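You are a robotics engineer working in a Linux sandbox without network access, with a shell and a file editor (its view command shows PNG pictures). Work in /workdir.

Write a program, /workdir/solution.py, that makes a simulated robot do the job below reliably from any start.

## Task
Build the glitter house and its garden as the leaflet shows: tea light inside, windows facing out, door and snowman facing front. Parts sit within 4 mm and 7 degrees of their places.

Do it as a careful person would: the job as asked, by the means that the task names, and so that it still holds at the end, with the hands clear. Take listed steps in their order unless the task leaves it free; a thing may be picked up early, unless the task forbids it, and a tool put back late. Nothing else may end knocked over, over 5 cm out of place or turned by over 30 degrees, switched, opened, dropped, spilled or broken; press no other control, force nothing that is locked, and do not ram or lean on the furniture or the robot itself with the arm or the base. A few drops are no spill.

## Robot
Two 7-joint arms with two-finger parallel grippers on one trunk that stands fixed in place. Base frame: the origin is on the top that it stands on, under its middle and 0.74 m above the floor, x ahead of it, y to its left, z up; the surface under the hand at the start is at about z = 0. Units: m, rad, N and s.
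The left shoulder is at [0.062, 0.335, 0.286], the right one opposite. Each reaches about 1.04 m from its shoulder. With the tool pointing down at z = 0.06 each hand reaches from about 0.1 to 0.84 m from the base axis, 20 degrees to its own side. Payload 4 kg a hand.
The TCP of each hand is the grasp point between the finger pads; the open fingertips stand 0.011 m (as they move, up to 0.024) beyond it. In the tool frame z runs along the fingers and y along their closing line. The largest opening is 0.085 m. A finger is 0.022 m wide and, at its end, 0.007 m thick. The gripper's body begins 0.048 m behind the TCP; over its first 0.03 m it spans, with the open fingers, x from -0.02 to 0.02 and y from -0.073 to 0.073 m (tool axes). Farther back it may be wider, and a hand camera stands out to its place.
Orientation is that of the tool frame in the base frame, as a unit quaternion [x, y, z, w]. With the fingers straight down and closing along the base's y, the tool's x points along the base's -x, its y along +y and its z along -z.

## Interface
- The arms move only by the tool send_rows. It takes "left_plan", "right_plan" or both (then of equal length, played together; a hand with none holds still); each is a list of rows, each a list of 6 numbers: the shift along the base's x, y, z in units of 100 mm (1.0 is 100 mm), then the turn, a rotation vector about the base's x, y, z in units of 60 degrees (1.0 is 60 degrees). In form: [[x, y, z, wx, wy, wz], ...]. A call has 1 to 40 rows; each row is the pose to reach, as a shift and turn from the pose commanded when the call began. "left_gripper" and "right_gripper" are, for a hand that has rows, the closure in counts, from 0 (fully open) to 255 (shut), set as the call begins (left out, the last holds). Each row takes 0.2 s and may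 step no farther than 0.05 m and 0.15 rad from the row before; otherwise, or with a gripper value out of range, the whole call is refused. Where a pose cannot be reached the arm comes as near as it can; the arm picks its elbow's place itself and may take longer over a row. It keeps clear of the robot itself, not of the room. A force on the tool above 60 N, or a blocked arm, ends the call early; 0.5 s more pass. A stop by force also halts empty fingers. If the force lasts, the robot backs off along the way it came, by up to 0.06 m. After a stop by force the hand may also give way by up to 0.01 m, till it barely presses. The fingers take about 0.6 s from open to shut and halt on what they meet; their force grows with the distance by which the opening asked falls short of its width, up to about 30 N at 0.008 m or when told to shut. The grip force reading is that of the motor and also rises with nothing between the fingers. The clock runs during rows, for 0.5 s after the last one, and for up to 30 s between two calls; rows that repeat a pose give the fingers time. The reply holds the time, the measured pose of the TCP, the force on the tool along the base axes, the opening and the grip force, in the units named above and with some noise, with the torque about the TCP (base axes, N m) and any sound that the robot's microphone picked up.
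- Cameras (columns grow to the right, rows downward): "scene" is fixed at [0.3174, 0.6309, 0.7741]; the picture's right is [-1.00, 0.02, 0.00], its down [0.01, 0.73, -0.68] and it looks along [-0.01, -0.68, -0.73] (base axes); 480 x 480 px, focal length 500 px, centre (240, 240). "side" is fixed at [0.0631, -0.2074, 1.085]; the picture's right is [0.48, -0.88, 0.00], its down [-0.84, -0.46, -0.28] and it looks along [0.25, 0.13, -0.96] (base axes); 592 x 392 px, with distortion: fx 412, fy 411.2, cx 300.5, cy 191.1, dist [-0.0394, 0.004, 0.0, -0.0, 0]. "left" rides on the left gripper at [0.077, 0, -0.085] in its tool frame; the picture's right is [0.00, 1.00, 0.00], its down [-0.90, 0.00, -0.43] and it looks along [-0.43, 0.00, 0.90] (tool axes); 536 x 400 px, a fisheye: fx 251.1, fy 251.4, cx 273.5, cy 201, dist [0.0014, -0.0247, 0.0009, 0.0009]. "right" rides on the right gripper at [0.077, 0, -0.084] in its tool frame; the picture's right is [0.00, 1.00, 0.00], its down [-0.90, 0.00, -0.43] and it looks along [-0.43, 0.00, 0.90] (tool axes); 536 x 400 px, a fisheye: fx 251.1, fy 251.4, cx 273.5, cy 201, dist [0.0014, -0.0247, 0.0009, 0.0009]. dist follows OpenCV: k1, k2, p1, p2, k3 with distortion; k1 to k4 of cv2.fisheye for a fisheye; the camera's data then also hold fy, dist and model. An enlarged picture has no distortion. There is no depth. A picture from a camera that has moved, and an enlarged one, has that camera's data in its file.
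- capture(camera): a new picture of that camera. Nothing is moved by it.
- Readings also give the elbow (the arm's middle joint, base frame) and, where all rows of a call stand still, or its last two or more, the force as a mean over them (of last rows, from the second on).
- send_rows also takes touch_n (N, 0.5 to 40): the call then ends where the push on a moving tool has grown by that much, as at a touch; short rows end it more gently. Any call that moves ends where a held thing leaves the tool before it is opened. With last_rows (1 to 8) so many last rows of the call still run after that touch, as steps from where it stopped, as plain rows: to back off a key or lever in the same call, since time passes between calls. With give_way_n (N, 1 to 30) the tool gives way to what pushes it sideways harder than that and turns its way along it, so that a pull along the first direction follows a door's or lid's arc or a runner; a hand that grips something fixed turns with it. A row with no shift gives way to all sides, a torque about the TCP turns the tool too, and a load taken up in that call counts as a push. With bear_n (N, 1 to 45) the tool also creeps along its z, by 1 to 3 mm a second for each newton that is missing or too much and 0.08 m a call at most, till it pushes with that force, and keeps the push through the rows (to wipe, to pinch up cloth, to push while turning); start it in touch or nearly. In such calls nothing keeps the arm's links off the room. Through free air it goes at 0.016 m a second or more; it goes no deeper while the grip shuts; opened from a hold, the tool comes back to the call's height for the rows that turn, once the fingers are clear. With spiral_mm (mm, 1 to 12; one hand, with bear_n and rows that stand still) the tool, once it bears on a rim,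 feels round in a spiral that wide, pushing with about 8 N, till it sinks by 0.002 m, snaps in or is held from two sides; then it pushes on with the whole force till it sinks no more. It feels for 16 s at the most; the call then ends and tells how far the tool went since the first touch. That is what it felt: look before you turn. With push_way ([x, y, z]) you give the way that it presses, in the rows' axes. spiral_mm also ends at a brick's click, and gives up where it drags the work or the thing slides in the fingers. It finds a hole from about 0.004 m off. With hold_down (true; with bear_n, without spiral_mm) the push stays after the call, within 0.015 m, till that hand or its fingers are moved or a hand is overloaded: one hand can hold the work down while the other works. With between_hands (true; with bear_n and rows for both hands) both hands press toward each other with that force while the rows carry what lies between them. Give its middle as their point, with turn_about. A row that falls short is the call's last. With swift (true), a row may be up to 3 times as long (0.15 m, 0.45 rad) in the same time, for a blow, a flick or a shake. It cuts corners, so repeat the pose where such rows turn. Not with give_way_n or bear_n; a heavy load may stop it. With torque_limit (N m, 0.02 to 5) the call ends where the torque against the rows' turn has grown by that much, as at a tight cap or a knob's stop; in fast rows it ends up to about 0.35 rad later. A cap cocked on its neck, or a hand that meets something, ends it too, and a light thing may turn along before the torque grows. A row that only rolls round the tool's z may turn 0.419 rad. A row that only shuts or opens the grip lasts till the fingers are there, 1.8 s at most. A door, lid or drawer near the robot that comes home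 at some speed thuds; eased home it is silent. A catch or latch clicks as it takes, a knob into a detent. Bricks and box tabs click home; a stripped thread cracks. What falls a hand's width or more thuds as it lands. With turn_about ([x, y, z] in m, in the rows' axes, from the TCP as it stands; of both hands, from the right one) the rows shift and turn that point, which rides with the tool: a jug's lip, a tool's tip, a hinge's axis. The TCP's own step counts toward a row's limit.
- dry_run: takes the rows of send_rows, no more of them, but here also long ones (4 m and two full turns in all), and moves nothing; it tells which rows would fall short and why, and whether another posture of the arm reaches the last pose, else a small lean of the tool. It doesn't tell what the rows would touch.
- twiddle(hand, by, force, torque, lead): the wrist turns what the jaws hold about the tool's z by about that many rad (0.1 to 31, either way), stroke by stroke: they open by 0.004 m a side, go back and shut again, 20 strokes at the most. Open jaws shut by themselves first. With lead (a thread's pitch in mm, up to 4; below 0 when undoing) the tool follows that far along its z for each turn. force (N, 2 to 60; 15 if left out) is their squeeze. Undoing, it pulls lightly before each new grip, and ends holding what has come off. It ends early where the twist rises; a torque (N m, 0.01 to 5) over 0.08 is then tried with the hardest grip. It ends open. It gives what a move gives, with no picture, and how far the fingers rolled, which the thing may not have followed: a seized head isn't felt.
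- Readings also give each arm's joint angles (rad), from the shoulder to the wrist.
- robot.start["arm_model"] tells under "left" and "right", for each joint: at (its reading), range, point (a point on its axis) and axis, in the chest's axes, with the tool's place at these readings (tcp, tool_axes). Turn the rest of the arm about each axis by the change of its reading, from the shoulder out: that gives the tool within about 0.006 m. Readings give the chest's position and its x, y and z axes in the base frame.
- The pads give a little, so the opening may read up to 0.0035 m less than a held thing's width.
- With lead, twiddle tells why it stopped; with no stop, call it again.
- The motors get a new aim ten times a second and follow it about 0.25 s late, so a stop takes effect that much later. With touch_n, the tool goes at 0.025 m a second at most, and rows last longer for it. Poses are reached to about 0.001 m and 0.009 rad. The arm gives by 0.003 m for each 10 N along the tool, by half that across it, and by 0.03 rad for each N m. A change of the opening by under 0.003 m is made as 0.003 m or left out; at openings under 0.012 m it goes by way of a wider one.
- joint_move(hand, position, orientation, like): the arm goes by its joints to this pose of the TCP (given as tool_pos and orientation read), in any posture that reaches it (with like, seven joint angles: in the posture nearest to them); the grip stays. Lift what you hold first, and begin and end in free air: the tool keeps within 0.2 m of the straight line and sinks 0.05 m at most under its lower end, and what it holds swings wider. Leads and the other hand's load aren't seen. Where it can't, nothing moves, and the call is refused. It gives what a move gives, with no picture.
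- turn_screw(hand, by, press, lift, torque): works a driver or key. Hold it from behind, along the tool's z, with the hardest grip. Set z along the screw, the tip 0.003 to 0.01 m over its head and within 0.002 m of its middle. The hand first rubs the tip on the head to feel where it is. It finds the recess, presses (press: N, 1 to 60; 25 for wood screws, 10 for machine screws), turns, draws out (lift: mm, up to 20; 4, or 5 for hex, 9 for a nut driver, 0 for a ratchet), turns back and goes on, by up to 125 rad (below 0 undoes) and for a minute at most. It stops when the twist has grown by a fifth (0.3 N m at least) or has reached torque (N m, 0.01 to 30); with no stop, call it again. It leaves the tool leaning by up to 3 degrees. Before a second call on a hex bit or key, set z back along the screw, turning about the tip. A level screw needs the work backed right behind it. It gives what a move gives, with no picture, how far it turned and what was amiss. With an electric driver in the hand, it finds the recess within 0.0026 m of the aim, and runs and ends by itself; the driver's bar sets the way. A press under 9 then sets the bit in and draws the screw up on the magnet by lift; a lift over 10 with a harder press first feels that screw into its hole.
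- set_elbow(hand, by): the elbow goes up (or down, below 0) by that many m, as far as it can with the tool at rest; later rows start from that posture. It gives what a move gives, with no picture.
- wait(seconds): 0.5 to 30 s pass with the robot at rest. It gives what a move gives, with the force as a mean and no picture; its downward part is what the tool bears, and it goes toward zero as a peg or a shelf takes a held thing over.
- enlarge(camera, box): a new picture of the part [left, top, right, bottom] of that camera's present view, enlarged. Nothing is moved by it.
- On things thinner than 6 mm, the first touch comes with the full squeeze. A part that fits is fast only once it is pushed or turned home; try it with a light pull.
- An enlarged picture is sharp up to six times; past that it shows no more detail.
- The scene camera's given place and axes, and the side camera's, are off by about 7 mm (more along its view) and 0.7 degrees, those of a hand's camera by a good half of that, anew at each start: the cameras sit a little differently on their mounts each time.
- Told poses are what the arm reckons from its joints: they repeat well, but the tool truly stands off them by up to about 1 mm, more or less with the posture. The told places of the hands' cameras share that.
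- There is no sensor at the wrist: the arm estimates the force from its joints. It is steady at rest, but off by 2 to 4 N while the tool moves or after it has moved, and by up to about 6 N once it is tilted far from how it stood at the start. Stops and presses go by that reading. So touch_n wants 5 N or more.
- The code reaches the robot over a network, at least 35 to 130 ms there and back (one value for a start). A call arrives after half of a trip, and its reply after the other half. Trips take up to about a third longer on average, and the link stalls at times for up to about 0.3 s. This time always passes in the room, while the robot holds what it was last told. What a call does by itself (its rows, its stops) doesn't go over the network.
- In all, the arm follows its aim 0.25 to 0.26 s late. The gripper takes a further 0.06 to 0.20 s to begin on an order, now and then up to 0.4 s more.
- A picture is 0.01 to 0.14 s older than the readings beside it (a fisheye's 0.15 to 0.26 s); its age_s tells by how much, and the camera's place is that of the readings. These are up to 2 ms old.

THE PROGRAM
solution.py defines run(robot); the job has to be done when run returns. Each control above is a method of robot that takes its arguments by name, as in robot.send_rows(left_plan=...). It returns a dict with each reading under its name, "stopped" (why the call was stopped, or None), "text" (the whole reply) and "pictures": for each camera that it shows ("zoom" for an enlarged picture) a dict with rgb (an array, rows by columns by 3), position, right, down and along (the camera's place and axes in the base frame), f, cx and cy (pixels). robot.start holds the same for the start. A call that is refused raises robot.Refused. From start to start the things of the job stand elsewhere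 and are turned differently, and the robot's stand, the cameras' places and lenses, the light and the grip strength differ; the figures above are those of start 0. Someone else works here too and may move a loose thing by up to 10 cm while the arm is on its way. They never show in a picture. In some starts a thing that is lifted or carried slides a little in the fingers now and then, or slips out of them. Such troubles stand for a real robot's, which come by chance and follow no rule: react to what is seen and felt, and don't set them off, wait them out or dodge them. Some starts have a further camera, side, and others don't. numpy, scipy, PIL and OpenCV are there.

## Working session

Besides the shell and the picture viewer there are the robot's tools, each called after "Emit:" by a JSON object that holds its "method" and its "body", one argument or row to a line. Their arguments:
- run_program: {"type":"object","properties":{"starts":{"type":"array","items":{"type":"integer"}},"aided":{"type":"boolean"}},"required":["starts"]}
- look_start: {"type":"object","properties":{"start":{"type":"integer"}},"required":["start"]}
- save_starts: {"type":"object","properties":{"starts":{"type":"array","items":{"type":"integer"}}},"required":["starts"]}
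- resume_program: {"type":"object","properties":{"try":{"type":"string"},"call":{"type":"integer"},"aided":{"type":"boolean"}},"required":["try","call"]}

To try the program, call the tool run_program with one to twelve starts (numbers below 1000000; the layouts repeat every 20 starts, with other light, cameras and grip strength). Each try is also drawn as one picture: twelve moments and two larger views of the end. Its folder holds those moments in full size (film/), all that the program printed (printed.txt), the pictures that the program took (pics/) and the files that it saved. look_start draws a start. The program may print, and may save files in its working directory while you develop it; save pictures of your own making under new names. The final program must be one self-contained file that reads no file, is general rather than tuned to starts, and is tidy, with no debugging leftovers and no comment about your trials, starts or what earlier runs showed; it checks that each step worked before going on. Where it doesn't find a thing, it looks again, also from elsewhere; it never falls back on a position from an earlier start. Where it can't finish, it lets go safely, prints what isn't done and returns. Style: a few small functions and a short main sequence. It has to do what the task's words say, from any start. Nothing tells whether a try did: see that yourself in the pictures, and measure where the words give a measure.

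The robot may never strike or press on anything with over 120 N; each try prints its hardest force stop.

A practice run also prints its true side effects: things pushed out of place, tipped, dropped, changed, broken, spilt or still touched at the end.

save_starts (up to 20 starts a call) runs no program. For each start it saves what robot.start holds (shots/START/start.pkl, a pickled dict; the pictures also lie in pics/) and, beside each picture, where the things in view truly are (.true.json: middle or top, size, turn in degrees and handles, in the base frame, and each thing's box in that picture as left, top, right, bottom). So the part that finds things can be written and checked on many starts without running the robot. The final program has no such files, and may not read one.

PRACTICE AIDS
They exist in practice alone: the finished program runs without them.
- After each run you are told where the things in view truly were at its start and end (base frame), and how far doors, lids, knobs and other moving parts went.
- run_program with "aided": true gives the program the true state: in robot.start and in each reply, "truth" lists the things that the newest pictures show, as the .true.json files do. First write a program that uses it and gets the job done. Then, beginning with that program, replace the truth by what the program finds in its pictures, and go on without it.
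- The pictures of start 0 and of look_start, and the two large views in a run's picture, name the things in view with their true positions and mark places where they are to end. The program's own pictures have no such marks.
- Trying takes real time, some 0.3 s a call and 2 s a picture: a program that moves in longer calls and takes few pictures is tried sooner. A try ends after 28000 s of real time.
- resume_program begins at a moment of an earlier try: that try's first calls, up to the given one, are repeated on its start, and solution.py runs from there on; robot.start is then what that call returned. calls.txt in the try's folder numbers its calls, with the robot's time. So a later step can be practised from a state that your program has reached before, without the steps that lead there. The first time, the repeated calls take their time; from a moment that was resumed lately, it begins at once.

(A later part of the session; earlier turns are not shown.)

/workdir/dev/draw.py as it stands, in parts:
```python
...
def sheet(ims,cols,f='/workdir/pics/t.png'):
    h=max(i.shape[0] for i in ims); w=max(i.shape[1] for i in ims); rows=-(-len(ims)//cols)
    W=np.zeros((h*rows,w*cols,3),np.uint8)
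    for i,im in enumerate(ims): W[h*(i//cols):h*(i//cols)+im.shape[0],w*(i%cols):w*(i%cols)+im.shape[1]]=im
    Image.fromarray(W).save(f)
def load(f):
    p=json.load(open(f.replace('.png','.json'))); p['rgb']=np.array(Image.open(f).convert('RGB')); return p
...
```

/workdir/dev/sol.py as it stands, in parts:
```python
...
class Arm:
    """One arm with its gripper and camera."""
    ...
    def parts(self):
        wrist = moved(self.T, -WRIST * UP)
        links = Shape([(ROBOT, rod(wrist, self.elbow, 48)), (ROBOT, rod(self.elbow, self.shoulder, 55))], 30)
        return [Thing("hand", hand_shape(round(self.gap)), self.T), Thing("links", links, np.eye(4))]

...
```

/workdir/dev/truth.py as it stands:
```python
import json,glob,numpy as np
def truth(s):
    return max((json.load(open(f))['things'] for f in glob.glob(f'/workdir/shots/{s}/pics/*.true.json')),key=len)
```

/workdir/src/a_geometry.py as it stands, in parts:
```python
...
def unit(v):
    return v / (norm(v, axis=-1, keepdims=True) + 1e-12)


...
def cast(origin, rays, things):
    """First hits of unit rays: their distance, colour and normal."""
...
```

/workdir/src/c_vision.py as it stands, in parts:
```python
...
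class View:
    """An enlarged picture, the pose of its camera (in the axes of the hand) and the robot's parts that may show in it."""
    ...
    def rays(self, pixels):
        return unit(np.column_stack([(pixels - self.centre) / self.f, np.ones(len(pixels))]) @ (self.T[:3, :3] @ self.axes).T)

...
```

Emit:
{"method": "run_program", "body": {
  "starts": [41,42,44,45,46,49,50,52,54,56,58,59]
}}

```text
start 41: the program ran to its end; ended at 66 s after 34 calls; force stops 0; side effects: none; picture: runs/010_start41/film.png
truly, at the start (base frame, m): snowy base middle [0.318, -0.051, 0.013], turned -80.0 degrees; battery tea light middle [0.241, 0.166, 0.037], turned 134.0 degrees; door wall middle [0.324, 0.295, 0.066], turned -90.0 degrees; back wall middle [0.38, 0.295, 0.066], turned -90.0 degrees; side wall middle [0.328, 0.183, 0.042], turned -90.0 degrees; side wall middle [0.38, 0.183, 0.042], turned -90.0 degrees; house roof middle [0.373, -0.46, 0.049], turned 58.0 degrees; green tree half middle [0.193, -0.271, 0.057], turned -91.0 degrees; teal tree half middle [0.305, -0.274, 0.057], turned -91.0 degrees; green tree half middle [0.249, -0.272, 0.057], turned -91.0 degrees; teal tree half middle [0.361, -0.275, 0.057], turned -91.0 degrees; picket fence middle [0.213, 0.295, 0.029], turned -90.0 degrees; picket fence middle [0.268, 0.295, 0.029], turned -90.0 degrees; snowman body middle [0.064, -0.448, 0.025], turned -97.0 degrees; snowman head middle [0.428, -0.384, 0.012], turned 94.0 degrees; street lamp middle [0.2, -0.427, 0.053], turned -91.0 degrees
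truly, at the end (base frame, m): snowy base middle [0.318, -0.051, 0.013], turned -80.0 degrees; battery tea light middle [0.241, 0.166, 0.037], turned 134.0 degrees; door wall middle [0.324, 0.295, 0.066], turned -90.0 degrees; back wall middle [0.38, 0.295, 0.066], turned -90.0 degrees; side wall middle [0.328, 0.183, 0.042], turned -90.0 degrees; side wall middle [0.38, 0.183, 0.042], turned -90.0 degrees; house roof middle [0.373, -0.46, 0.049], turned 58.0 degrees; green tree half middle [0.193, -0.271, 0.057], turned -91.0 degrees; teal tree half middle [0.305, -0.274, 0.057], turned -91.0 degrees; green tree half middle [0.249, -0.272, 0.057], turned -91.0 degrees; teal tree half middle [0.361, -0.275, 0.057], turned -91.0 degrees; picket fence middle [0.213, 0.295, 0.029], turned -90.0 degrees; picket fence middle [0.268, 0.295, 0.029], turned -90.0 degrees; snowman body middle [0.064, -0.448, 0.025], turned -97.0 degrees; snowman head middle [0.428, -0.384, 0.012], turned 94.0 degrees; street lamp middle [0.2, -0.427, 0.053], turned -91.0 degrees
7.6 [-0.201, 0.208, -0.026, 1.55, 0.007, 1.382, -1.398] 4.2 [-0.19, 0.209, -0.01, 1.546, 0.002, 1.388, -1.391]

start 42: the program ran to its end; ended at 71 s after 34 calls; force stops 0; side effects: none; picture: runs/010_start42/film.png
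truly, at the start (base frame, m): snowy base middle [0.327, 0.003, 0.013], turned -79.0 degrees; battery tea light middle [0.231, 0.228, 0.037], turned 44.0 degrees; door wall middle [0.378, 0.347, 0.066], turned -98.0 degrees; back wall middle [0.433, 0.339, 0.066], turned -98.0 degrees; side wall middle [0.366, 0.235, 0.042], turned -98.0 degrees; side wall middle [0.417, 0.228, 0.042], turned -98.0 degrees; house roof middle [0.391, -0.422, 0.049], turned 148.0 degrees; green tree half middle [0.24, -0.23, 0.057], turned -90.0 degrees; teal tree half middle [0.352, -0.231, 0.057], turned -90.0 degrees; green tree half middle [0.296, -0.23, 0.057], turned -90.0 degrees; teal tree half middle [0.408, -0.231, 0.057], turned -90.0 degrees; picket fence middle [0.268, 0.363, 0.029], turned -98.0 degrees; picket fence middle [0.323, 0.355, 0.029], turned -98.0 degrees; snowman body middle [0.523, -0.25, 0.025], turned 102.0 degrees; snowman head middle [0.512, -0.312, 0.012], turned -81.0 degrees; street lamp middle [0.249, -0.386, 0.053], turned -90.0 degrees
truly, at the end (base frame, m): snowy base middle [0.327, 0.003, 0.013], turned -79.0 degrees; battery tea light middle [0.231, 0.228, 0.037], turned 44.0 degrees; door wall middle [0.378, 0.347, 0.066], turned -98.0 degrees; back wall middle [0.433, 0.339, 0.066], turned -98.0 degrees; side wall middle [0.366, 0.235, 0.042], turned -98.0 degrees; side wall middle [0.417, 0.228, 0.042], turned -98.0 degrees; house roof middle [0.391, -0.422, 0.049], turned 148.0 degrees; green tree half middle [0.24, -0.23, 0.057], turned -90.0 degrees; teal tree half middle [0.352, -0.231, 0.057], turned -90.0 degrees; green tree half middle [0.296, -0.23, 0.057], turned -90.0 degrees; teal tree half middle [0.408, -0.231, 0.057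], turned -90.0 degrees; picket fence middle [0.268, 0.363, 0.029], turned -98.0 degrees; picket fence middle [0.323, 0.355, 0.029], turned -98.0 degrees; snowman body middle [0.523, -0.25, 0.025], turned 102.0 degrees; snowman head middle [0.512, -0.312, 0.012], turned -81.0 degrees; street lamp middle [0.249, -0.386, 0.053], turned -90.0 degrees
4.2 [-0.176, 0.206, 0.007, 1.55, -0.002, 1.382, -1.389] 4.2 [-0.206, 0.211, -0.028, 1.546, 0.003, 1.386, -1.395]

start 44: the program ran to its end; ended at 75 s after 34 calls; force stops 0; side effects: none; picture: runs/010_start44/film.png
truly, at the start (base frame, m): snowy base middle [0.333, 0.0, 0.013], turned -85.0 degrees; battery tea light middle [0.273, 0.197, 0.037], turned 42.0 degrees; door wall middle [0.37, 0.352, 0.066], turned -89.0 degrees; back wall middle [0.426, 0.353, 0.066], turned -89.0 degrees; side wall middle [0.376, 0.24, 0.042], turned -89.0 degrees; side wall middle [0.428, 0.241, 0.042], turned -89.0 degrees; house roof middle [0.416, -0.409, 0.049], turned 122.0 degrees; green tree half middle [0.267, -0.216, 0.057], turned -93.0 degrees; teal tree half middle [0.379, -0.223, 0.057], turned -93.0 degrees; green tree half middle [0.323, -0.219, 0.057], turned -93.0 degrees; teal tree half middle [0.435, -0.226, 0.057], turned -93.0 degrees; picket fence middle [0.259, 0.349, 0.029], turned -89.0 degrees; picket fence middle [0.314, 0.35, 0.029], turned -89.0 degrees; snowman body middle [0.151, -0.147, 0.025], turned 31.0 degrees; snowman head middle [0.176, -0.201, 0.012], turned -99.0 degrees; street lamp middle [0.269, -0.373, 0.053], turned -93.0 degrees
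truly, at the end (base frame, m): snowy base middle [0.333, 0.0, 0.013], turned -85.0 degrees; battery tea light middle [0.273, 0.197, 0.037], turned 42.0 degrees; door wall middle [0.37, 0.352, 0.066], turned -89.0 degrees; back wall middle [0.426, 0.353, 0.066], turned -89.0 degrees; side wall middle [0.376, 0.24, 0.042], turned -89.0 degrees; side wall middle [0.428, 0.241, 0.042], turned -89.0 degrees; house roof middle [0.416, -0.409, 0.049], turned 122.0 degrees; green tree half middle [0.267, -0.216, 0.057], turned -93.0 degrees; teal tree half middle [0.379, -0.223, 0.057], turned -93.0 degrees; green tree half middle [0.323, -0.219, 0.057], turned -93.0 degrees; teal tree half middle [0.435, -0.226, 0.057], turned -93.0 degrees; picket fence middle [0.259, 0.349, 0.029], turned -89.0 degrees; picket fence middle [0.314, 0.35, 0.029], turned -89.0 degrees; snowman body middle [0.151, -0.147, 0.025], turned 31.0 degrees; snowman head middle [0.176, -0.201, 0.012], turned -99.0 degrees; street lamp middle [0.269, -0.373, 0.053], turned -93.0 degrees
4.3 [-0.19, 0.211, -0.009, 1.545, 0.002, 1.389, -1.388] 7.8 [-0.201, 0.211, -0.024, 1.543, 0.005, 1.389, -1.396]

start 45: the program ran to its end; ended at 70 s after 34 calls; force stops 0; side effects: none; picture: runs/010_start45/film.png
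truly, at the start (base frame, m): snowy base middle [0.353, 0.016, 0.013], turned -99.0 degrees; battery tea light middle [0.283, 0.233, 0.037], turned 90.0 degrees; door wall middle [0.374, 0.345, 0.066], turned -90.0 degrees; back wall middle [0.43, 0.345, 0.066], turned -90.0 degrees; side wall middle [0.378, 0.233, 0.042], turned -90.0 degrees; side wall middle [0.43, 0.233, 0.042], turned -90.0 degrees; house roof middle [0.429, -0.421, 0.049], turned -56.0 degrees; green tree half middle [0.253, -0.227, 0.057], turned -90.0 degrees; teal tree half middle [0.365, -0.227, 0.057], turned -90.0 degrees; green tree half middle [0.309, -0.227, 0.057], turned -90.0 degrees; teal tree half middle [0.421, -0.227, 0.057], turned -90.0 degrees; picket fence middle [0.263, 0.345, 0.029], turned -90.0 degrees; picket fence middle [0.318, 0.345, 0.029], turned -90.0 degrees; snowman body middle [0.479, -0.235, 0.015], turned -84.0 degrees; snowman head middle [0.182, -0.188, 0.015], turned -5.0 degrees; street lamp middle [0.263, -0.383, 0.053], turned -90.0 degrees
truly, at the end (base frame, m): snowy base middle [0.353, 0.016, 0.013], turned -99.0 degrees; battery tea light middle [0.283, 0.233, 0.037], turned 90.0 degrees; door wall middle [0.374, 0.345, 0.066], turned -90.0 degrees; back wall middle [0.43, 0.345, 0.066], turned -90.0 degrees; side wall middle [0.378, 0.233, 0.042], turned -90.0 degrees; side wall middle [0.43, 0.233, 0.042], turned -90.0 degrees; house roof middle [0.429, -0.421, 0.049], turned -56.0 degrees; green tree half middle [0.253, -0.227, 0.057], turned -90.0 degrees; teal tree half middle [0.365, -0.227, 0.057], turned -90.0 degrees; green tree half middle [0.309, -0.227, 0.057], turned -90.0 degrees; teal tree half middle [0.421, -0.227, 0.057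], turned -90.0 degrees; picket fence middle [0.263, 0.345, 0.029], turned -90.0 degrees; picket fence middle [0.318, 0.345, 0.029], turned -90.0 degrees; snowman body middle [0.479, -0.235, 0.015], turned -84.0 degrees; snowman head middle [0.182, -0.188, 0.015], turned -5.0 degrees; street lamp middle [0.263, -0.383, 0.053], turned -90.0 degrees
4.2 [-0.175, 0.211, 0.012, 1.543, -0.005, 1.391, -1.381] 4.2 [-0.176, 0.209, 0.003, 1.548, 0.002, 1.384, -1.393]

start 46: the program ran to its end; ended at 71 s after 34 calls; force stops 0; side effects: none; picture: runs/010_start46/film.png
truly, at the start (base frame, m): snowy base middle [0.325, 0.008, 0.013], turned -91.0 degrees; battery tea light middle [0.26, 0.236, 0.037], turned -171.0 degrees; door wall middle [0.383, 0.338, 0.066], turned -92.0 degrees; back wall middle [0.439, 0.335, 0.066], turned -92.0 degrees; side wall middle [0.382, 0.226, 0.042], turned -92.0 degrees; side wall middle [0.434, 0.223, 0.042], turned -92.0 degrees; house roof middle [0.44, -0.347, 0.049], turned -151.0 degrees; green tree half middle [0.247, -0.227, 0.057], turned -90.0 degrees; teal tree half middle [0.359, -0.226, 0.057], turned -90.0 degrees; green tree half middle [0.303, -0.226, 0.057], turned -90.0 degrees; teal tree half middle [0.415, -0.226, 0.057], turned -90.0 degrees; picket fence middle [0.272, 0.342, 0.029], turned -92.0 degrees; picket fence middle [0.327, 0.34, 0.029], turned -92.0 degrees; snowman body middle [0.263, -0.452, 0.025], turned -135.0 degrees; snowman head middle [0.345, -0.168, 0.015], turned 124.0 degrees; street lamp middle [0.258, -0.382, 0.053], turned -90.0 degrees
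truly, at the end (base frame, m): snowy base middle [0.325, 0.008, 0.013], turned -91.0 degrees; battery tea light middle [0.26, 0.236, 0.037], turned -171.0 degrees; door wall middle [0.383, 0.338, 0.066], turned -92.0 degrees; back wall middle [0.439, 0.335, 0.066], turned -92.0 degrees; side wall middle [0.382, 0.226, 0.042], turned -92.0 degrees; side wall middle [0.434, 0.223, 0.042], turned -92.0 degrees; house roof middle [0.44, -0.347, 0.049], turned -151.0 degrees; green tree half middle [0.247, -0.227, 0.057], turned -90.0 degrees; teal tree half middle [0.359, -0.226, 0.057], turned -90.0 degrees; green tree half middle [0.303, -0.226, 0.057], turned -90.0 degrees; teal tree half middle [0.415, -0.226, 0.057], turned -90.0 degrees; picket fence middle [0.272, 0.342, 0.029], turned -92.0 degrees; picket fence middle [0.327, 0.34, 0.029], turned -92.0 degrees; snowman body middle [0.263, -0.452, 0.025], turned -135.0 degrees; snowman head middle [0.345, -0.168, 0.015], turned 124.0 degrees; street lamp middle [0.258, -0.382, 0.053], turned -90.0 degrees
4.2 [-0.178, 0.211, 0.002, 1.546, 0.002, 1.386, -1.388] 4.2 [-0.173, 0.209, 0.014, 1.546, -0.007, 1.386, -1.382]

start 49: the program ran to its end; ended at 71 s after 34 calls; force stops 0; side effects: none; picture: runs/010_start49/film.png
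truly, at the start (base frame, m): snowy base middle [0.309, -0.108, 0.013], turned -74.0 degrees; battery tea light middle [0.231, 0.115, 0.037], turned -104.0 degrees; door wall middle [0.372, 0.246, 0.066], turned -94.0 degrees; back wall middle [0.428, 0.242, 0.066], turned -94.0 degrees; side wall middle [0.367, 0.134, 0.042], turned -94.0 degrees; side wall middle [0.419, 0.13, 0.042], turned -94.0 degrees; house roof middle [0.457, -0.454, 0.049], turned -164.0 degrees; green tree half middle [0.253, -0.327, 0.057], turned -90.0 degrees; teal tree half middle [0.365, -0.327, 0.057], turned -90.0 degrees; green tree half middle [0.309, -0.327, 0.057], turned -90.0 degrees; teal tree half middle [0.421, -0.327, 0.057], turned -90.0 degrees; picket fence middle [0.261, 0.255, 0.029], turned -94.0 degrees; picket fence middle [0.316, 0.25, 0.029], turned -94.0 degrees; snowman body middle [0.181, -0.496, 0.025], turned 82.0 degrees; snowman head middle [0.468, -0.303, 0.015], turned 121.0 degrees; street lamp middle [0.263, -0.483, 0.053], turned -90.0 degrees
truly, at the end (base frame, m): snowy base middle [0.309, -0.108, 0.013], turned -74.0 degrees; battery tea light middle [0.231, 0.115, 0.037], turned -104.0 degrees; door wall middle [0.372, 0.246, 0.066], turned -94.0 degrees; back wall middle [0.428, 0.242, 0.066], turned -94.0 degrees; side wall middle [0.367, 0.134, 0.042], turned -94.0 degrees; side wall middle [0.419, 0.13, 0.042], turned -94.0 degrees; house roof middle [0.457, -0.454, 0.049], turned -164.0 degrees; green tree half middle [0.253, -0.327, 0.057], turned -90.0 degrees; teal tree half middle [0.365, -0.327, 0.057], turned -90.0 degrees; green tree half middle [0.309, -0.327, 0.057], turned -90.0 degrees; teal tree half middle [0.421, -0.327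, 0.057], turned -90.0 degrees; picket fence middle [0.261, 0.255, 0.029], turned -94.0 degrees; picket fence middle [0.316, 0.25, 0.029], turned -94.0 degrees; snowman body middle [0.181, -0.496, 0.025], turned 82.0 degrees; snowman head middle [0.468, -0.303, 0.015], turned 121.0 degrees; street lamp middle [0.263, -0.483, 0.053], turned -90.0 degrees
7.7 [-0.183, 0.211, -0.002, 1.545, 0.0, 1.389, -1.391] 7.7 [-0.209, 0.209, -0.035, 1.545, 0.007, 1.388, -1.395]

start 50: the program ran to its end; ended at 74 s after 34 calls; force stops 0; side effects: none; picture: runs/010_start50/film.png
truly, at the start (base frame, m): snowy base middle [0.32, -0.021, 0.013], turned -89.0 degrees; battery tea light middle [0.305, 0.159, 0.019], turned 4.0 degrees; door wall middle [0.373, 0.354, 0.066], turned -85.0 degrees; back wall middle [0.428, 0.359, 0.066], turned -85.0 degrees; side wall middle [0.386, 0.242, 0.042], turned -85.0 degrees; side wall middle [0.438, 0.247, 0.042], turned -85.0 degrees; house roof middle [0.419, -0.406, 0.049], turned -101.0 degrees; green tree half middle [0.253, -0.227, 0.057], turned -90.0 degrees; teal tree half middle [0.365, -0.227, 0.057], turned -90.0 degrees; green tree half middle [0.309, -0.227, 0.057], turned -90.0 degrees; teal tree half middle [0.421, -0.227, 0.057], turned -90.0 degrees; picket fence middle [0.262, 0.344, 0.029], turned -85.0 degrees; picket fence middle [0.317, 0.349, 0.029], turned -85.0 degrees; snowman body middle [0.176, -0.41, 0.025], turned 115.0 degrees; snowman head middle [0.491, -0.281, 0.012], turned -98.0 degrees; street lamp middle [0.263, -0.383, 0.053], turned -90.0 degrees
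truly, at the end (base frame, m): snowy base middle [0.32, -0.021, 0.013], turned -89.0 degrees; battery tea light middle [0.305, 0.159, 0.019], turned 4.0 degrees; door wall middle [0.373, 0.354, 0.066], turned -85.0 degrees; back wall middle [0.428, 0.359, 0.066], turned -85.0 degrees; side wall middle [0.386, 0.242, 0.042], turned -85.0 degrees; side wall middle [0.438, 0.247, 0.042], turned -85.0 degrees; house roof middle [0.419, -0.406, 0.049], turned -101.0 degrees; green tree half middle [0.253, -0.227, 0.057], turned -90.0 degrees; teal tree half middle [0.365, -0.227, 0.057], turned -90.0 degrees; green tree half middle [0.309, -0.227, 0.057], turned -90.0 degrees; teal tree half middle [0.421, -0.227, 0.057], turned -90.0 degrees; picket fence middle [0.262, 0.344, 0.029], turned -85.0 degrees; picket fence middle [0.317, 0.349, 0.029], turned -85.0 degrees; snowman body middle [0.176, -0.41, 0.025], turned 115.0 degrees; snowman head middle [0.491, -0.281, 0.012], turned -98.0 degrees; street lamp middle [0.263, -0.383, 0.053], turned -90.0 degrees
7.6 [-0.168, 0.211, 0.019, 1.543, -0.005, 1.391, -1.388] 4.2 [-0.173, 0.213, 0.005, 1.543, 0.002, 1.391, -1.389]

start 52: the program ran to its end; ended at 70 s after 34 calls; force stops 0; side effects: none; picture: runs/010_start52/film.png
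truly, at the start (base frame, m): snowy base middle [0.332, -0.004, 0.013], turned -104.0 degrees; battery tea light middle [0.271, 0.197, 0.037], turned 27.0 degrees; door wall middle [0.374, 0.345, 0.066], turned -90.0 degrees; back wall middle [0.43, 0.345, 0.066], turned -90.0 degrees; side wall middle [0.378, 0.233, 0.042], turned -90.0 degrees; side wall middle [0.43, 0.233, 0.042], turned -90.0 degrees; house roof middle [0.43, -0.344, 0.059], turned 136.0 degrees; green tree half middle [0.253, -0.227, 0.057], turned -90.0 degrees; teal tree half middle [0.365, -0.227, 0.057], turned -90.0 degrees; green tree half middle [0.309, -0.227, 0.057], turned -90.0 degrees; teal tree half middle [0.421, -0.227, 0.057], turned -90.0 degrees; picket fence middle [0.263, 0.345, 0.029], turned -90.0 degrees; picket fence middle [0.318, 0.345, 0.029], turned -90.0 degrees; snowman body middle [0.138, -0.342, 0.025], turned -10.0 degrees; snowman head middle [0.236, -0.313, 0.033], turned 88.0 degrees; street lamp middle [0.263, -0.383, 0.053], turned -90.0 degrees
truly, at the end (base frame, m): snowy base middle [0.332, -0.004, 0.013], turned -104.0 degrees; battery tea light middle [0.271, 0.197, 0.037], turned 27.0 degrees; door wall middle [0.374, 0.345, 0.066], turned -90.0 degrees; back wall middle [0.43, 0.345, 0.066], turned -90.0 degrees; side wall middle [0.378, 0.233, 0.042], turned -90.0 degrees; side wall middle [0.43, 0.233, 0.042], turned -90.0 degrees; house roof middle [0.43, -0.344, 0.059], turned 136.0 degrees; green tree half middle [0.253, -0.227, 0.057], turned -90.0 degrees; teal tree half middle [0.365, -0.227, 0.057], turned -90.0 degrees; green tree half middle [0.309, -0.227, 0.057], turned -90.0 degrees; teal tree half middle [0.421, -0.227,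 0.057], turned -90.0 degrees; picket fence middle [0.263, 0.345, 0.029], turned -90.0 degrees; picket fence middle [0.318, 0.345, 0.029], turned -90.0 degrees; snowman body middle [0.138, -0.342, 0.025], turned -10.0 degrees; snowman head middle [0.236, -0.313, 0.033], turned 88.0 degrees; street lamp middle [0.263, -0.383, 0.053], turned -90.0 degrees
4.1 [-0.182, 0.211, -0.007, 1.545, 0.005, 1.389, -1.395] 4.1 [-0.171, 0.209, 0.01, 1.545, 0.002, 1.388, -1.388]

start 54: the program ran to its end; ended at 63 s after 34 calls; force stops 0; side effects: none; picture: runs/010_start54/film.png
truly, at the start (base frame, m): snowy base middle [0.25, -0.08, 0.013], turned -84.0 degrees; battery tea light middle [0.231, 0.146, 0.037], turned 10.0 degrees; door wall middle [0.324, 0.245, 0.066], turned -90.0 degrees; back wall middle [0.38, 0.245, 0.066], turned -90.0 degrees; side wall middle [0.328, 0.133, 0.042], turned -90.0 degrees; side wall middle [0.38, 0.133, 0.042], turned -90.0 degrees; house roof middle [0.446, -0.391, 0.049], turned 92.0 degrees; green tree half middle [0.203, -0.327, 0.057], turned -90.0 degrees; teal tree half middle [0.315, -0.327, 0.057], turned -90.0 degrees; green tree half middle [0.259, -0.327, 0.057], turned -90.0 degrees; teal tree half middle [0.371, -0.327, 0.057], turned -90.0 degrees; picket fence middle [0.213, 0.245, 0.029], turned -90.0 degrees; picket fence middle [0.268, 0.245, 0.029], turned -90.0 degrees; snowman body middle [0.286, -0.557, 0.025], turned -141.0 degrees; snowman head middle [0.067, -0.411, 0.015], turned 43.0 degrees; street lamp middle [0.213, -0.483, 0.053], turned -90.0 degrees
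truly, at the end (base frame, m): snowy base middle [0.25, -0.08, 0.013], turned -84.0 degrees; battery tea light middle [0.231, 0.146, 0.037], turned 10.0 degrees; door wall middle [0.324, 0.245, 0.066], turned -90.0 degrees; back wall middle [0.38, 0.245, 0.066], turned -90.0 degrees; side wall middle [0.328, 0.133, 0.042], turned -90.0 degrees; side wall middle [0.38, 0.133, 0.042], turned -90.0 degrees; house roof middle [0.446, -0.391, 0.049], turned 92.0 degrees; green tree half middle [0.203, -0.327, 0.057], turned -90.0 degrees; teal tree half middle [0.315, -0.327, 0.057], turned -90.0 degrees; green tree half middle [0.259, -0.327, 0.057], turned -90.0 degrees; teal tree half middle [0.371, -0.327, 0.057], turned -90.0 degrees; picket fence middle [0.213, 0.245, 0.029], turned -90.0 degrees; picket fence middle [0.268, 0.245, 0.029], turned -90.0 degrees; snowman body middle [0.286, -0.557, 0.025], turned -141.0 degrees; snowman head middle [0.067, -0.411, 0.015], turned 43.0 degrees; street lamp middle [0.213, -0.483, 0.053], turned -90.0 degrees
4.2 [-0.175, 0.209, 0.003, 1.546, 0.003, 1.388, -1.393] 4.1 [-0.187, 0.213, -0.007, 1.541, 0.002, 1.393, -1.389]

start 56: the program ran to its end; ended at 64 s after 34 calls; force stops 0; side effects: none; picture: runs/010_start56/film.png
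truly, at the start (base frame, m): snowy base middle [0.251, 0.078, 0.013], turned -93.0 degrees; battery tea light middle [0.155, 0.3, 0.037], turned -134.0 degrees; door wall middle [0.274, 0.445, 0.066], turned -90.0 degrees; back wall middle [0.33, 0.445, 0.066], turned -90.0 degrees; side wall middle [0.278, 0.333, 0.042], turned -90.0 degrees; side wall middle [0.33, 0.333, 0.042], turned -90.0 degrees; house roof middle [0.351, -0.276, 0.049], turned -32.0 degrees; green tree half middle [0.153, -0.127, 0.057], turned -90.0 degrees; teal tree half middle [0.265, -0.127, 0.057], turned -90.0 degrees; green tree half middle [0.209, -0.127, 0.057], turned -90.0 degrees; teal tree half middle [0.321, -0.127, 0.057], turned -90.0 degrees; picket fence middle [0.163, 0.445, 0.029], turned -90.0 degrees; picket fence middle [0.218, 0.445, 0.029], turned -90.0 degrees; snowman body middle [0.033, -0.251, 0.025], turned -125.0 degrees; snowman head middle [0.249, -0.348, 0.015], turned 20.0 degrees; street lamp middle [0.163, -0.283, 0.053], turned -90.0 degrees
truly, at the end (base frame, m): snowy base middle [0.251, 0.078, 0.013], turned -93.0 degrees; battery tea light middle [0.155, 0.3, 0.037], turned -134.0 degrees; door wall middle [0.274, 0.445, 0.066], turned -90.0 degrees; back wall middle [0.33, 0.445, 0.066], turned -90.0 degrees; side wall middle [0.278, 0.333, 0.042], turned -90.0 degrees; side wall middle [0.33, 0.333, 0.042], turned -90.0 degrees; house roof middle [0.351, -0.276, 0.049], turned -32.0 degrees; green tree half middle [0.153, -0.127, 0.057], turned -90.0 degrees; teal tree half middle [0.265, -0.127, 0.057], turned -90.0 degrees; green tree half middle [0.209, -0.127, 0.057], turned -90.0 degrees; teal tree half middle [0.321, -0.127, 0.057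], turned -90.0 degrees; picket fence middle [0.163, 0.445, 0.029], turned -90.0 degrees; picket fence middle [0.218, 0.445, 0.029], turned -90.0 degrees; snowman body middle [0.033, -0.251, 0.025], turned -125.0 degrees; snowman head middle [0.249, -0.348, 0.015], turned 20.0 degrees; street lamp middle [0.163, -0.283, 0.053], turned -90.0 degrees
4.3 [-0.169, 0.208, 0.01, 1.55, 0.002, 1.384, -1.393] 4.3 [-0.176, 0.208, 0.002, 1.55, 0.003, 1.384, -1.393]

start 58: the program ran to its end; ended at 66 s after 34 calls; force stops 0; side effects: none; picture: runs/010_start58/film.png
truly, at the start (base frame, m): snowy base middle [0.25, 0.081, 0.013], turned -92.0 degrees; battery tea light middle [0.259, 0.237, 0.013], turned -19.0 degrees; door wall middle [0.324, 0.452, 0.066], turned -87.0 degrees; back wall middle [0.38, 0.455, 0.066], turned -87.0 degrees; side wall middle [0.333, 0.34, 0.042], turned -87.0 degrees; side wall middle [0.385, 0.343, 0.042], turned -87.0 degrees; house roof middle [0.444, -0.234, 0.049], turned 92.0 degrees; green tree half middle [0.203, -0.127, 0.057], turned -90.0 degrees; teal tree half middle [0.315, -0.127, 0.057], turned -90.0 degrees; green tree half middle [0.259, -0.127, 0.057], turned -90.0 degrees; teal tree half middle [0.371, -0.127, 0.057], turned -90.0 degrees; picket fence middle [0.213, 0.447, 0.029], turned -87.0 degrees; picket fence middle [0.268, 0.449, 0.029], turned -87.0 degrees; snowman body middle [0.246, -0.348, 0.025], turned 36.0 degrees; snowman head middle [0.162, -0.328, 0.015], turned -5.0 degrees; street lamp middle [0.213, -0.283, 0.053], turned -90.0 degrees
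truly, at the end (base frame, m): snowy base middle [0.25, 0.081, 0.013], turned -92.0 degrees; battery tea light middle [0.259, 0.237, 0.013], turned -19.0 degrees; door wall middle [0.324, 0.452, 0.066], turned -87.0 degrees; back wall middle [0.38, 0.455, 0.066], turned -87.0 degrees; side wall middle [0.333, 0.34, 0.042], turned -87.0 degrees; side wall middle [0.385, 0.343, 0.042], turned -87.0 degrees; house roof middle [0.444, -0.234, 0.049], turned 92.0 degrees; green tree half middle [0.203, -0.127, 0.057], turned -90.0 degrees; teal tree half middle [0.315, -0.127, 0.057], turned -90.0 degrees; green tree half middle [0.259, -0.127, 0.057], turned -90.0 degrees; teal tree half middle [0.371, -0.127, 0.057], turned -90.0 degrees; picket fence middle [0.213, 0.447, 0.029], turned -87.0 degrees; picket fence middle [0.268, 0.449, 0.029], turned -87.0 degrees; snowman body middle [0.246, -0.348, 0.025], turned 36.0 degrees; snowman head middle [0.162, -0.328, 0.015], turned -5.0 degrees; street lamp middle [0.213, -0.283, 0.053], turned -90.0 degrees
4.2 [-0.173, 0.208, 0.007, 1.548, 0.003, 1.386, -1.389] 7.6 [-0.213, 0.209, -0.038, 1.546, 0.007, 1.386, -1.396]

start 59: the program ran to its end; ended at 64 s after 34 calls; force stops 0; side effects: none; picture: runs/010_start59/film.png
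truly, at the start (base frame, m): snowy base middle [0.255, -0.006, 0.013], turned -100.0 degrees; battery tea light middle [0.166, 0.198, 0.037], turned -161.0 degrees; door wall middle [0.274, 0.345, 0.066], turned -90.0 degrees; back wall middle [0.33, 0.345, 0.066], turned -90.0 degrees; side wall middle [0.278, 0.233, 0.042], turned -90.0 degrees; side wall middle [0.33, 0.233, 0.042], turned -90.0 degrees; house roof middle [0.272, -0.433, 0.051], turned -172.0 degrees; green tree half middle [0.154, -0.226, 0.057], turned -87.0 degrees; teal tree half middle [0.266, -0.221, 0.057], turned -87.0 degrees; green tree half middle [0.21, -0.223, 0.057], turned -87.0 degrees; teal tree half middle [0.322, -0.218, 0.057], turned -87.0 degrees; picket fence middle [0.163, 0.345, 0.029], turned -90.0 degrees; picket fence middle [0.218, 0.345, 0.029], turned -90.0 degrees; snowman body middle [0.1, 0.046, 0.025], turned 114.0 degrees; snowman head middle [0.167, -0.443, 0.015], turned -7.0 degrees; street lamp middle [0.171, -0.381, 0.053], turned -87.0 degrees
truly, at the end (base frame, m): snowy base middle [0.255, -0.006, 0.013], turned -100.0 degrees; battery tea light middle [0.166, 0.198, 0.037], turned -161.0 degrees; door wall middle [0.274, 0.345, 0.066], turned -90.0 degrees; back wall middle [0.33, 0.345, 0.066], turned -90.0 degrees; side wall middle [0.278, 0.233, 0.042], turned -90.0 degrees; side wall middle [0.33, 0.233, 0.042], turned -90.0 degrees; house roof middle [0.272, -0.433, 0.051], turned -172.0 degrees; green tree half middle [0.154, -0.226, 0.057], turned -87.0 degrees; teal tree half middle [0.266, -0.221, 0.057], turned -87.0 degrees; green tree half middle [0.21, -0.223, 0.057], turned -87.0 degrees; teal tree half middle [0.322, -0.218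, 0.057], turned -87.0 degrees; picket fence middle [0.163, 0.345, 0.029], turned -90.0 degrees; picket fence middle [0.218, 0.345, 0.029], turned -90.0 degrees; snowman body middle [0.1, 0.046, 0.025], turned 114.0 degrees; snowman head middle [0.167, -0.443, 0.015], turned -7.0 degrees; street lamp middle [0.171, -0.381, 0.053], turned -87.0 degrees
4.2 [-0.18, 0.211, 0.0, 1.546, 0.002, 1.386, -1.395] 4.2 [-0.187, 0.208, -0.003, 1.55, -0.002, 1.384, -1.389]
```

```bash
cd /workdir
cat > dev/surv.py <<'E'
from draw import *
from truth import truth
import pickle,time
STARTS=[41,42,44,45,46,49,50,52,54,56,58,59]
def survey(s):
    log,start=pickle.load(open(f'/workdir/runs/010_start{s}/log.pkl','rb'))
    class R: pass
    R.start=start
    arms={h:S.Arm(R,h) for h in('left','right')}; views=[]
    for side,p,st in log:
        for a,(T,g,e) in zip(arms.values(),st): a.T,a.gap,a.elbow=T,g,e
        views.append(S.View(p,arms[side],[q for a in arms.values() for q in a.parts()]+(S.trunk() if hasattr(S,'trunk') else [])))
    return arms,views
def outline(v,things,size=536,gamma=0.75,k=2):
    g=np.stack(np.meshgrid(np.arange(0,536,k),np.arange(0,536,k)),-1).reshape(-1,2).astype(float)
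    r,c,n=S.cast(v.T[:3,3],v.rays(g),things); m=cv2.resize(c.reshape(536//k,-1).astype(np.uint8),(536,536),interpolation=cv2.INTER_NEAREST)
    im=(255*(v.raw/255.)**gamma).astype(np.uint8); im[cv2.Canny(m*18,5,10)>0]=(0,255,255)
    return cv2.resize(np.ascontiguousarray(im[::-1,::-1]),(size,size),interpolation=cv2.INTER_AREA)
E
cat > dev/t1.py <<'E'
from surv import *
arms,views=survey(54)
sheet([outline(v,v.robot_parts,470) for v in views],4)
print(views[0].f)
E
python3 dev/t1.py
```

```text
337.1
```

View /workdir/pics/t.png

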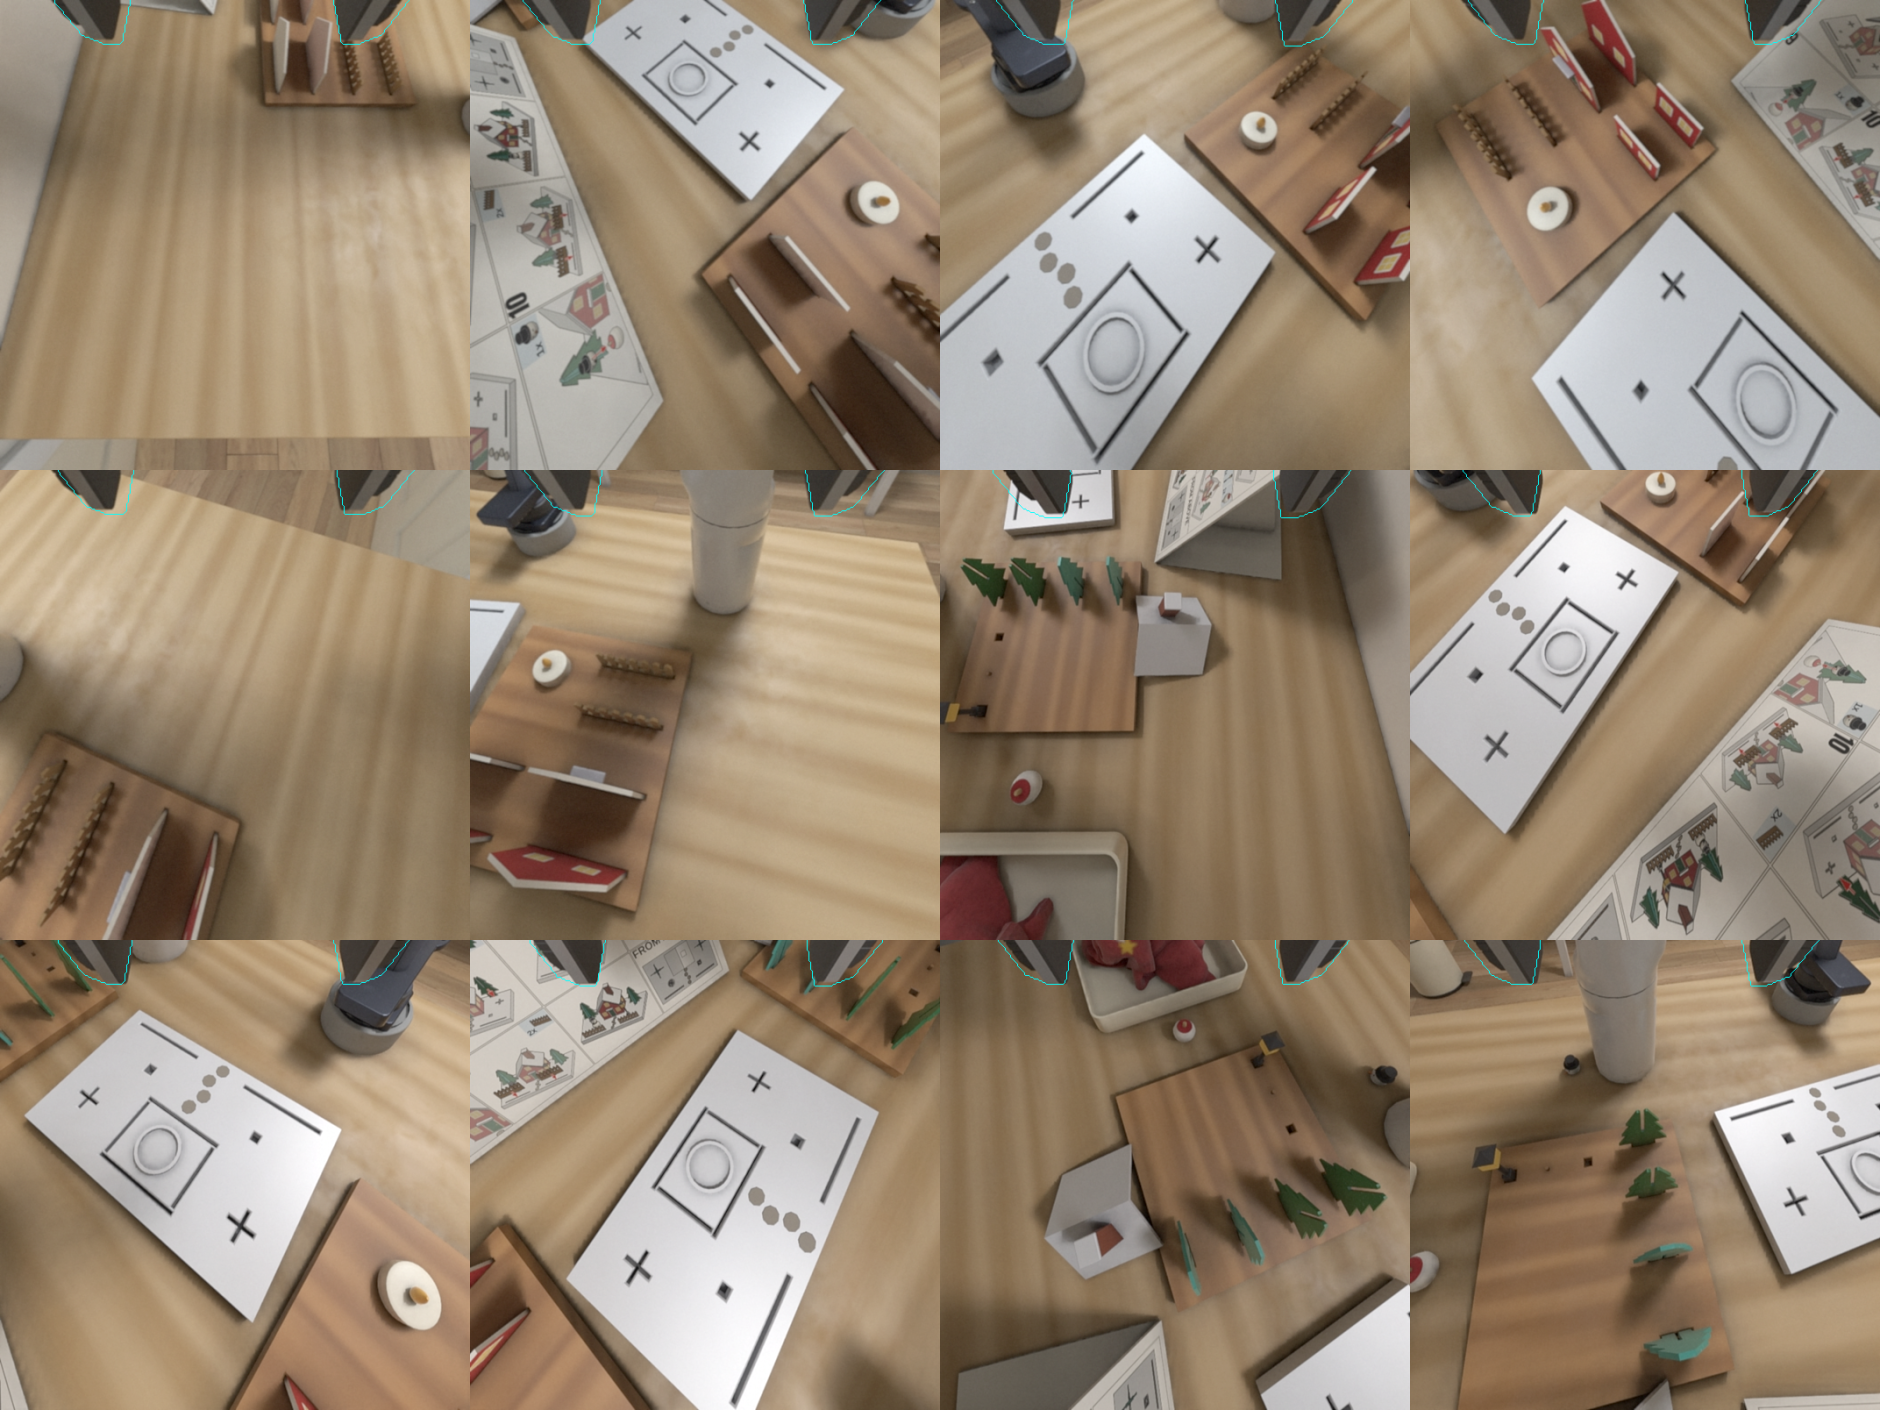

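```bash
cd /workdir; cat > dev/t1.py <<'E'
from draw import *
def ray(n,x,y):
    p=load(f'/workdir/runs/009_start20/pics/{n:03d}_zoom.png'); u=535-(x%470)*536/470; v=535-(y%470)*536/470
    d=np.array(p['right'])*(u-p['cx'])/p['f']+np.array(p['down'])*(v-p['cy'])/p['f']+np.array(p['along'])
    return np.array(p['position'])*1000,S.unit(d)
def atz(r,z=0): return np.round(r[0]+r[1]*(z-r[0][2])/r[1][2])
def tri(*rs):
    A=sum(np.eye(3)-np.outer(d,d) for o,d in rs); b=sum((np.eye(3)-np.outer(d,d))@o for o,d in rs); p=np.linalg.solve(A,b)
    return np.round(p),[round(S.norm(np.cross(p-o,d))) for o,d in rs]
R=tri(ray(22,1201,703),ray(32,1110,1315),ray(34,1720,1302)); L=tri(ray(8,607,364),ray(18,579,836),ray(13,1686,231)); print(R,L,S.norm(R[0]-L[0]))
e=S.unit(L[0]-R[0]); o,d=ray(22,1301,648); t=(R[0]-o)@e/(d@e); top=o+t*d; print('top',top, top-R[0], 'stand',atz(ray(22,1245,704)),atz(ray(32,1010,1294)))
print('tray',tri(ray(22,1121,793),ray(32,1234,1199),ray(34,1605,1202)),tri(ray(22,1197,793),ray(32,1167,1197),ray(34,1603,1300)),atz(ray(34,1527,1203),75),atz(ray(34,1490,1309),75))
print('table',atz(ray(6,73,410)),atz(ray(6,411,404)),atz(ray(22,1346,935)),atz(ray(18,768,683)))
print('pole',tri(ray(8,845,262),ray(24,1523,735)),tri(ray(8,935,268),ray(24,1420,738)))
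E
python3 dev/t1.py; python3 - <<'E'
import sys; sys.path.insert(0,'/workdir/dev')
from draw import *
ims=[]
for f,box in (('runs/007_start18/pics/000_scene.png',(0,200,300,480)),('runs/009_start20/pics/008_zoom.png',(0,130,200,330)),('runs/009_start20/pics/011_zoom.png',(180,250,380,450))):
    ims.append(np.array(Image.open('/workdir/'+f).convert('RGB').crop(box).resize((500,500),Image.LANCZOS)))
ims.append(np.array(Image.open('/workdir/shots/18/pics/000_side.png').convert('RGB').resize((755,500))) if __import__('os').path.exists('/workdir/shots/18/pics/000_side.png') else ims[0])
sheet([(255*(i/255.)**.7).astype(np.uint8)[:,:500] for i in ims],4)
E
```

```text
(array([ 491., -266.,   22.]), [4, 6, 5]) (array([485., 161.,  10.]), [27, 19, 9]) 427.21072083925986
top [ 635.8961597  -257.12395268  265.39127051] [144.8961597    8.87604732 243.39127051] stand [ 680. -255.    0.] [ 750. -243.    0.]
tray (array([ 246., -540.,   82.]), [7, 2, 5]) (array([ 445., -540.,   37.]), [7, 12, 9]) [ 222. -774.   75.] [ 436. -751.   75.]
table [757. 723.   0.] [-53. 712.   0.] [ 746. -794.    0.] [-34. 711.   0.]
pole (array([20.,  1., 80.]), [14, 14]) (array([-261.,    3.,   32.]), [3, 3])
```

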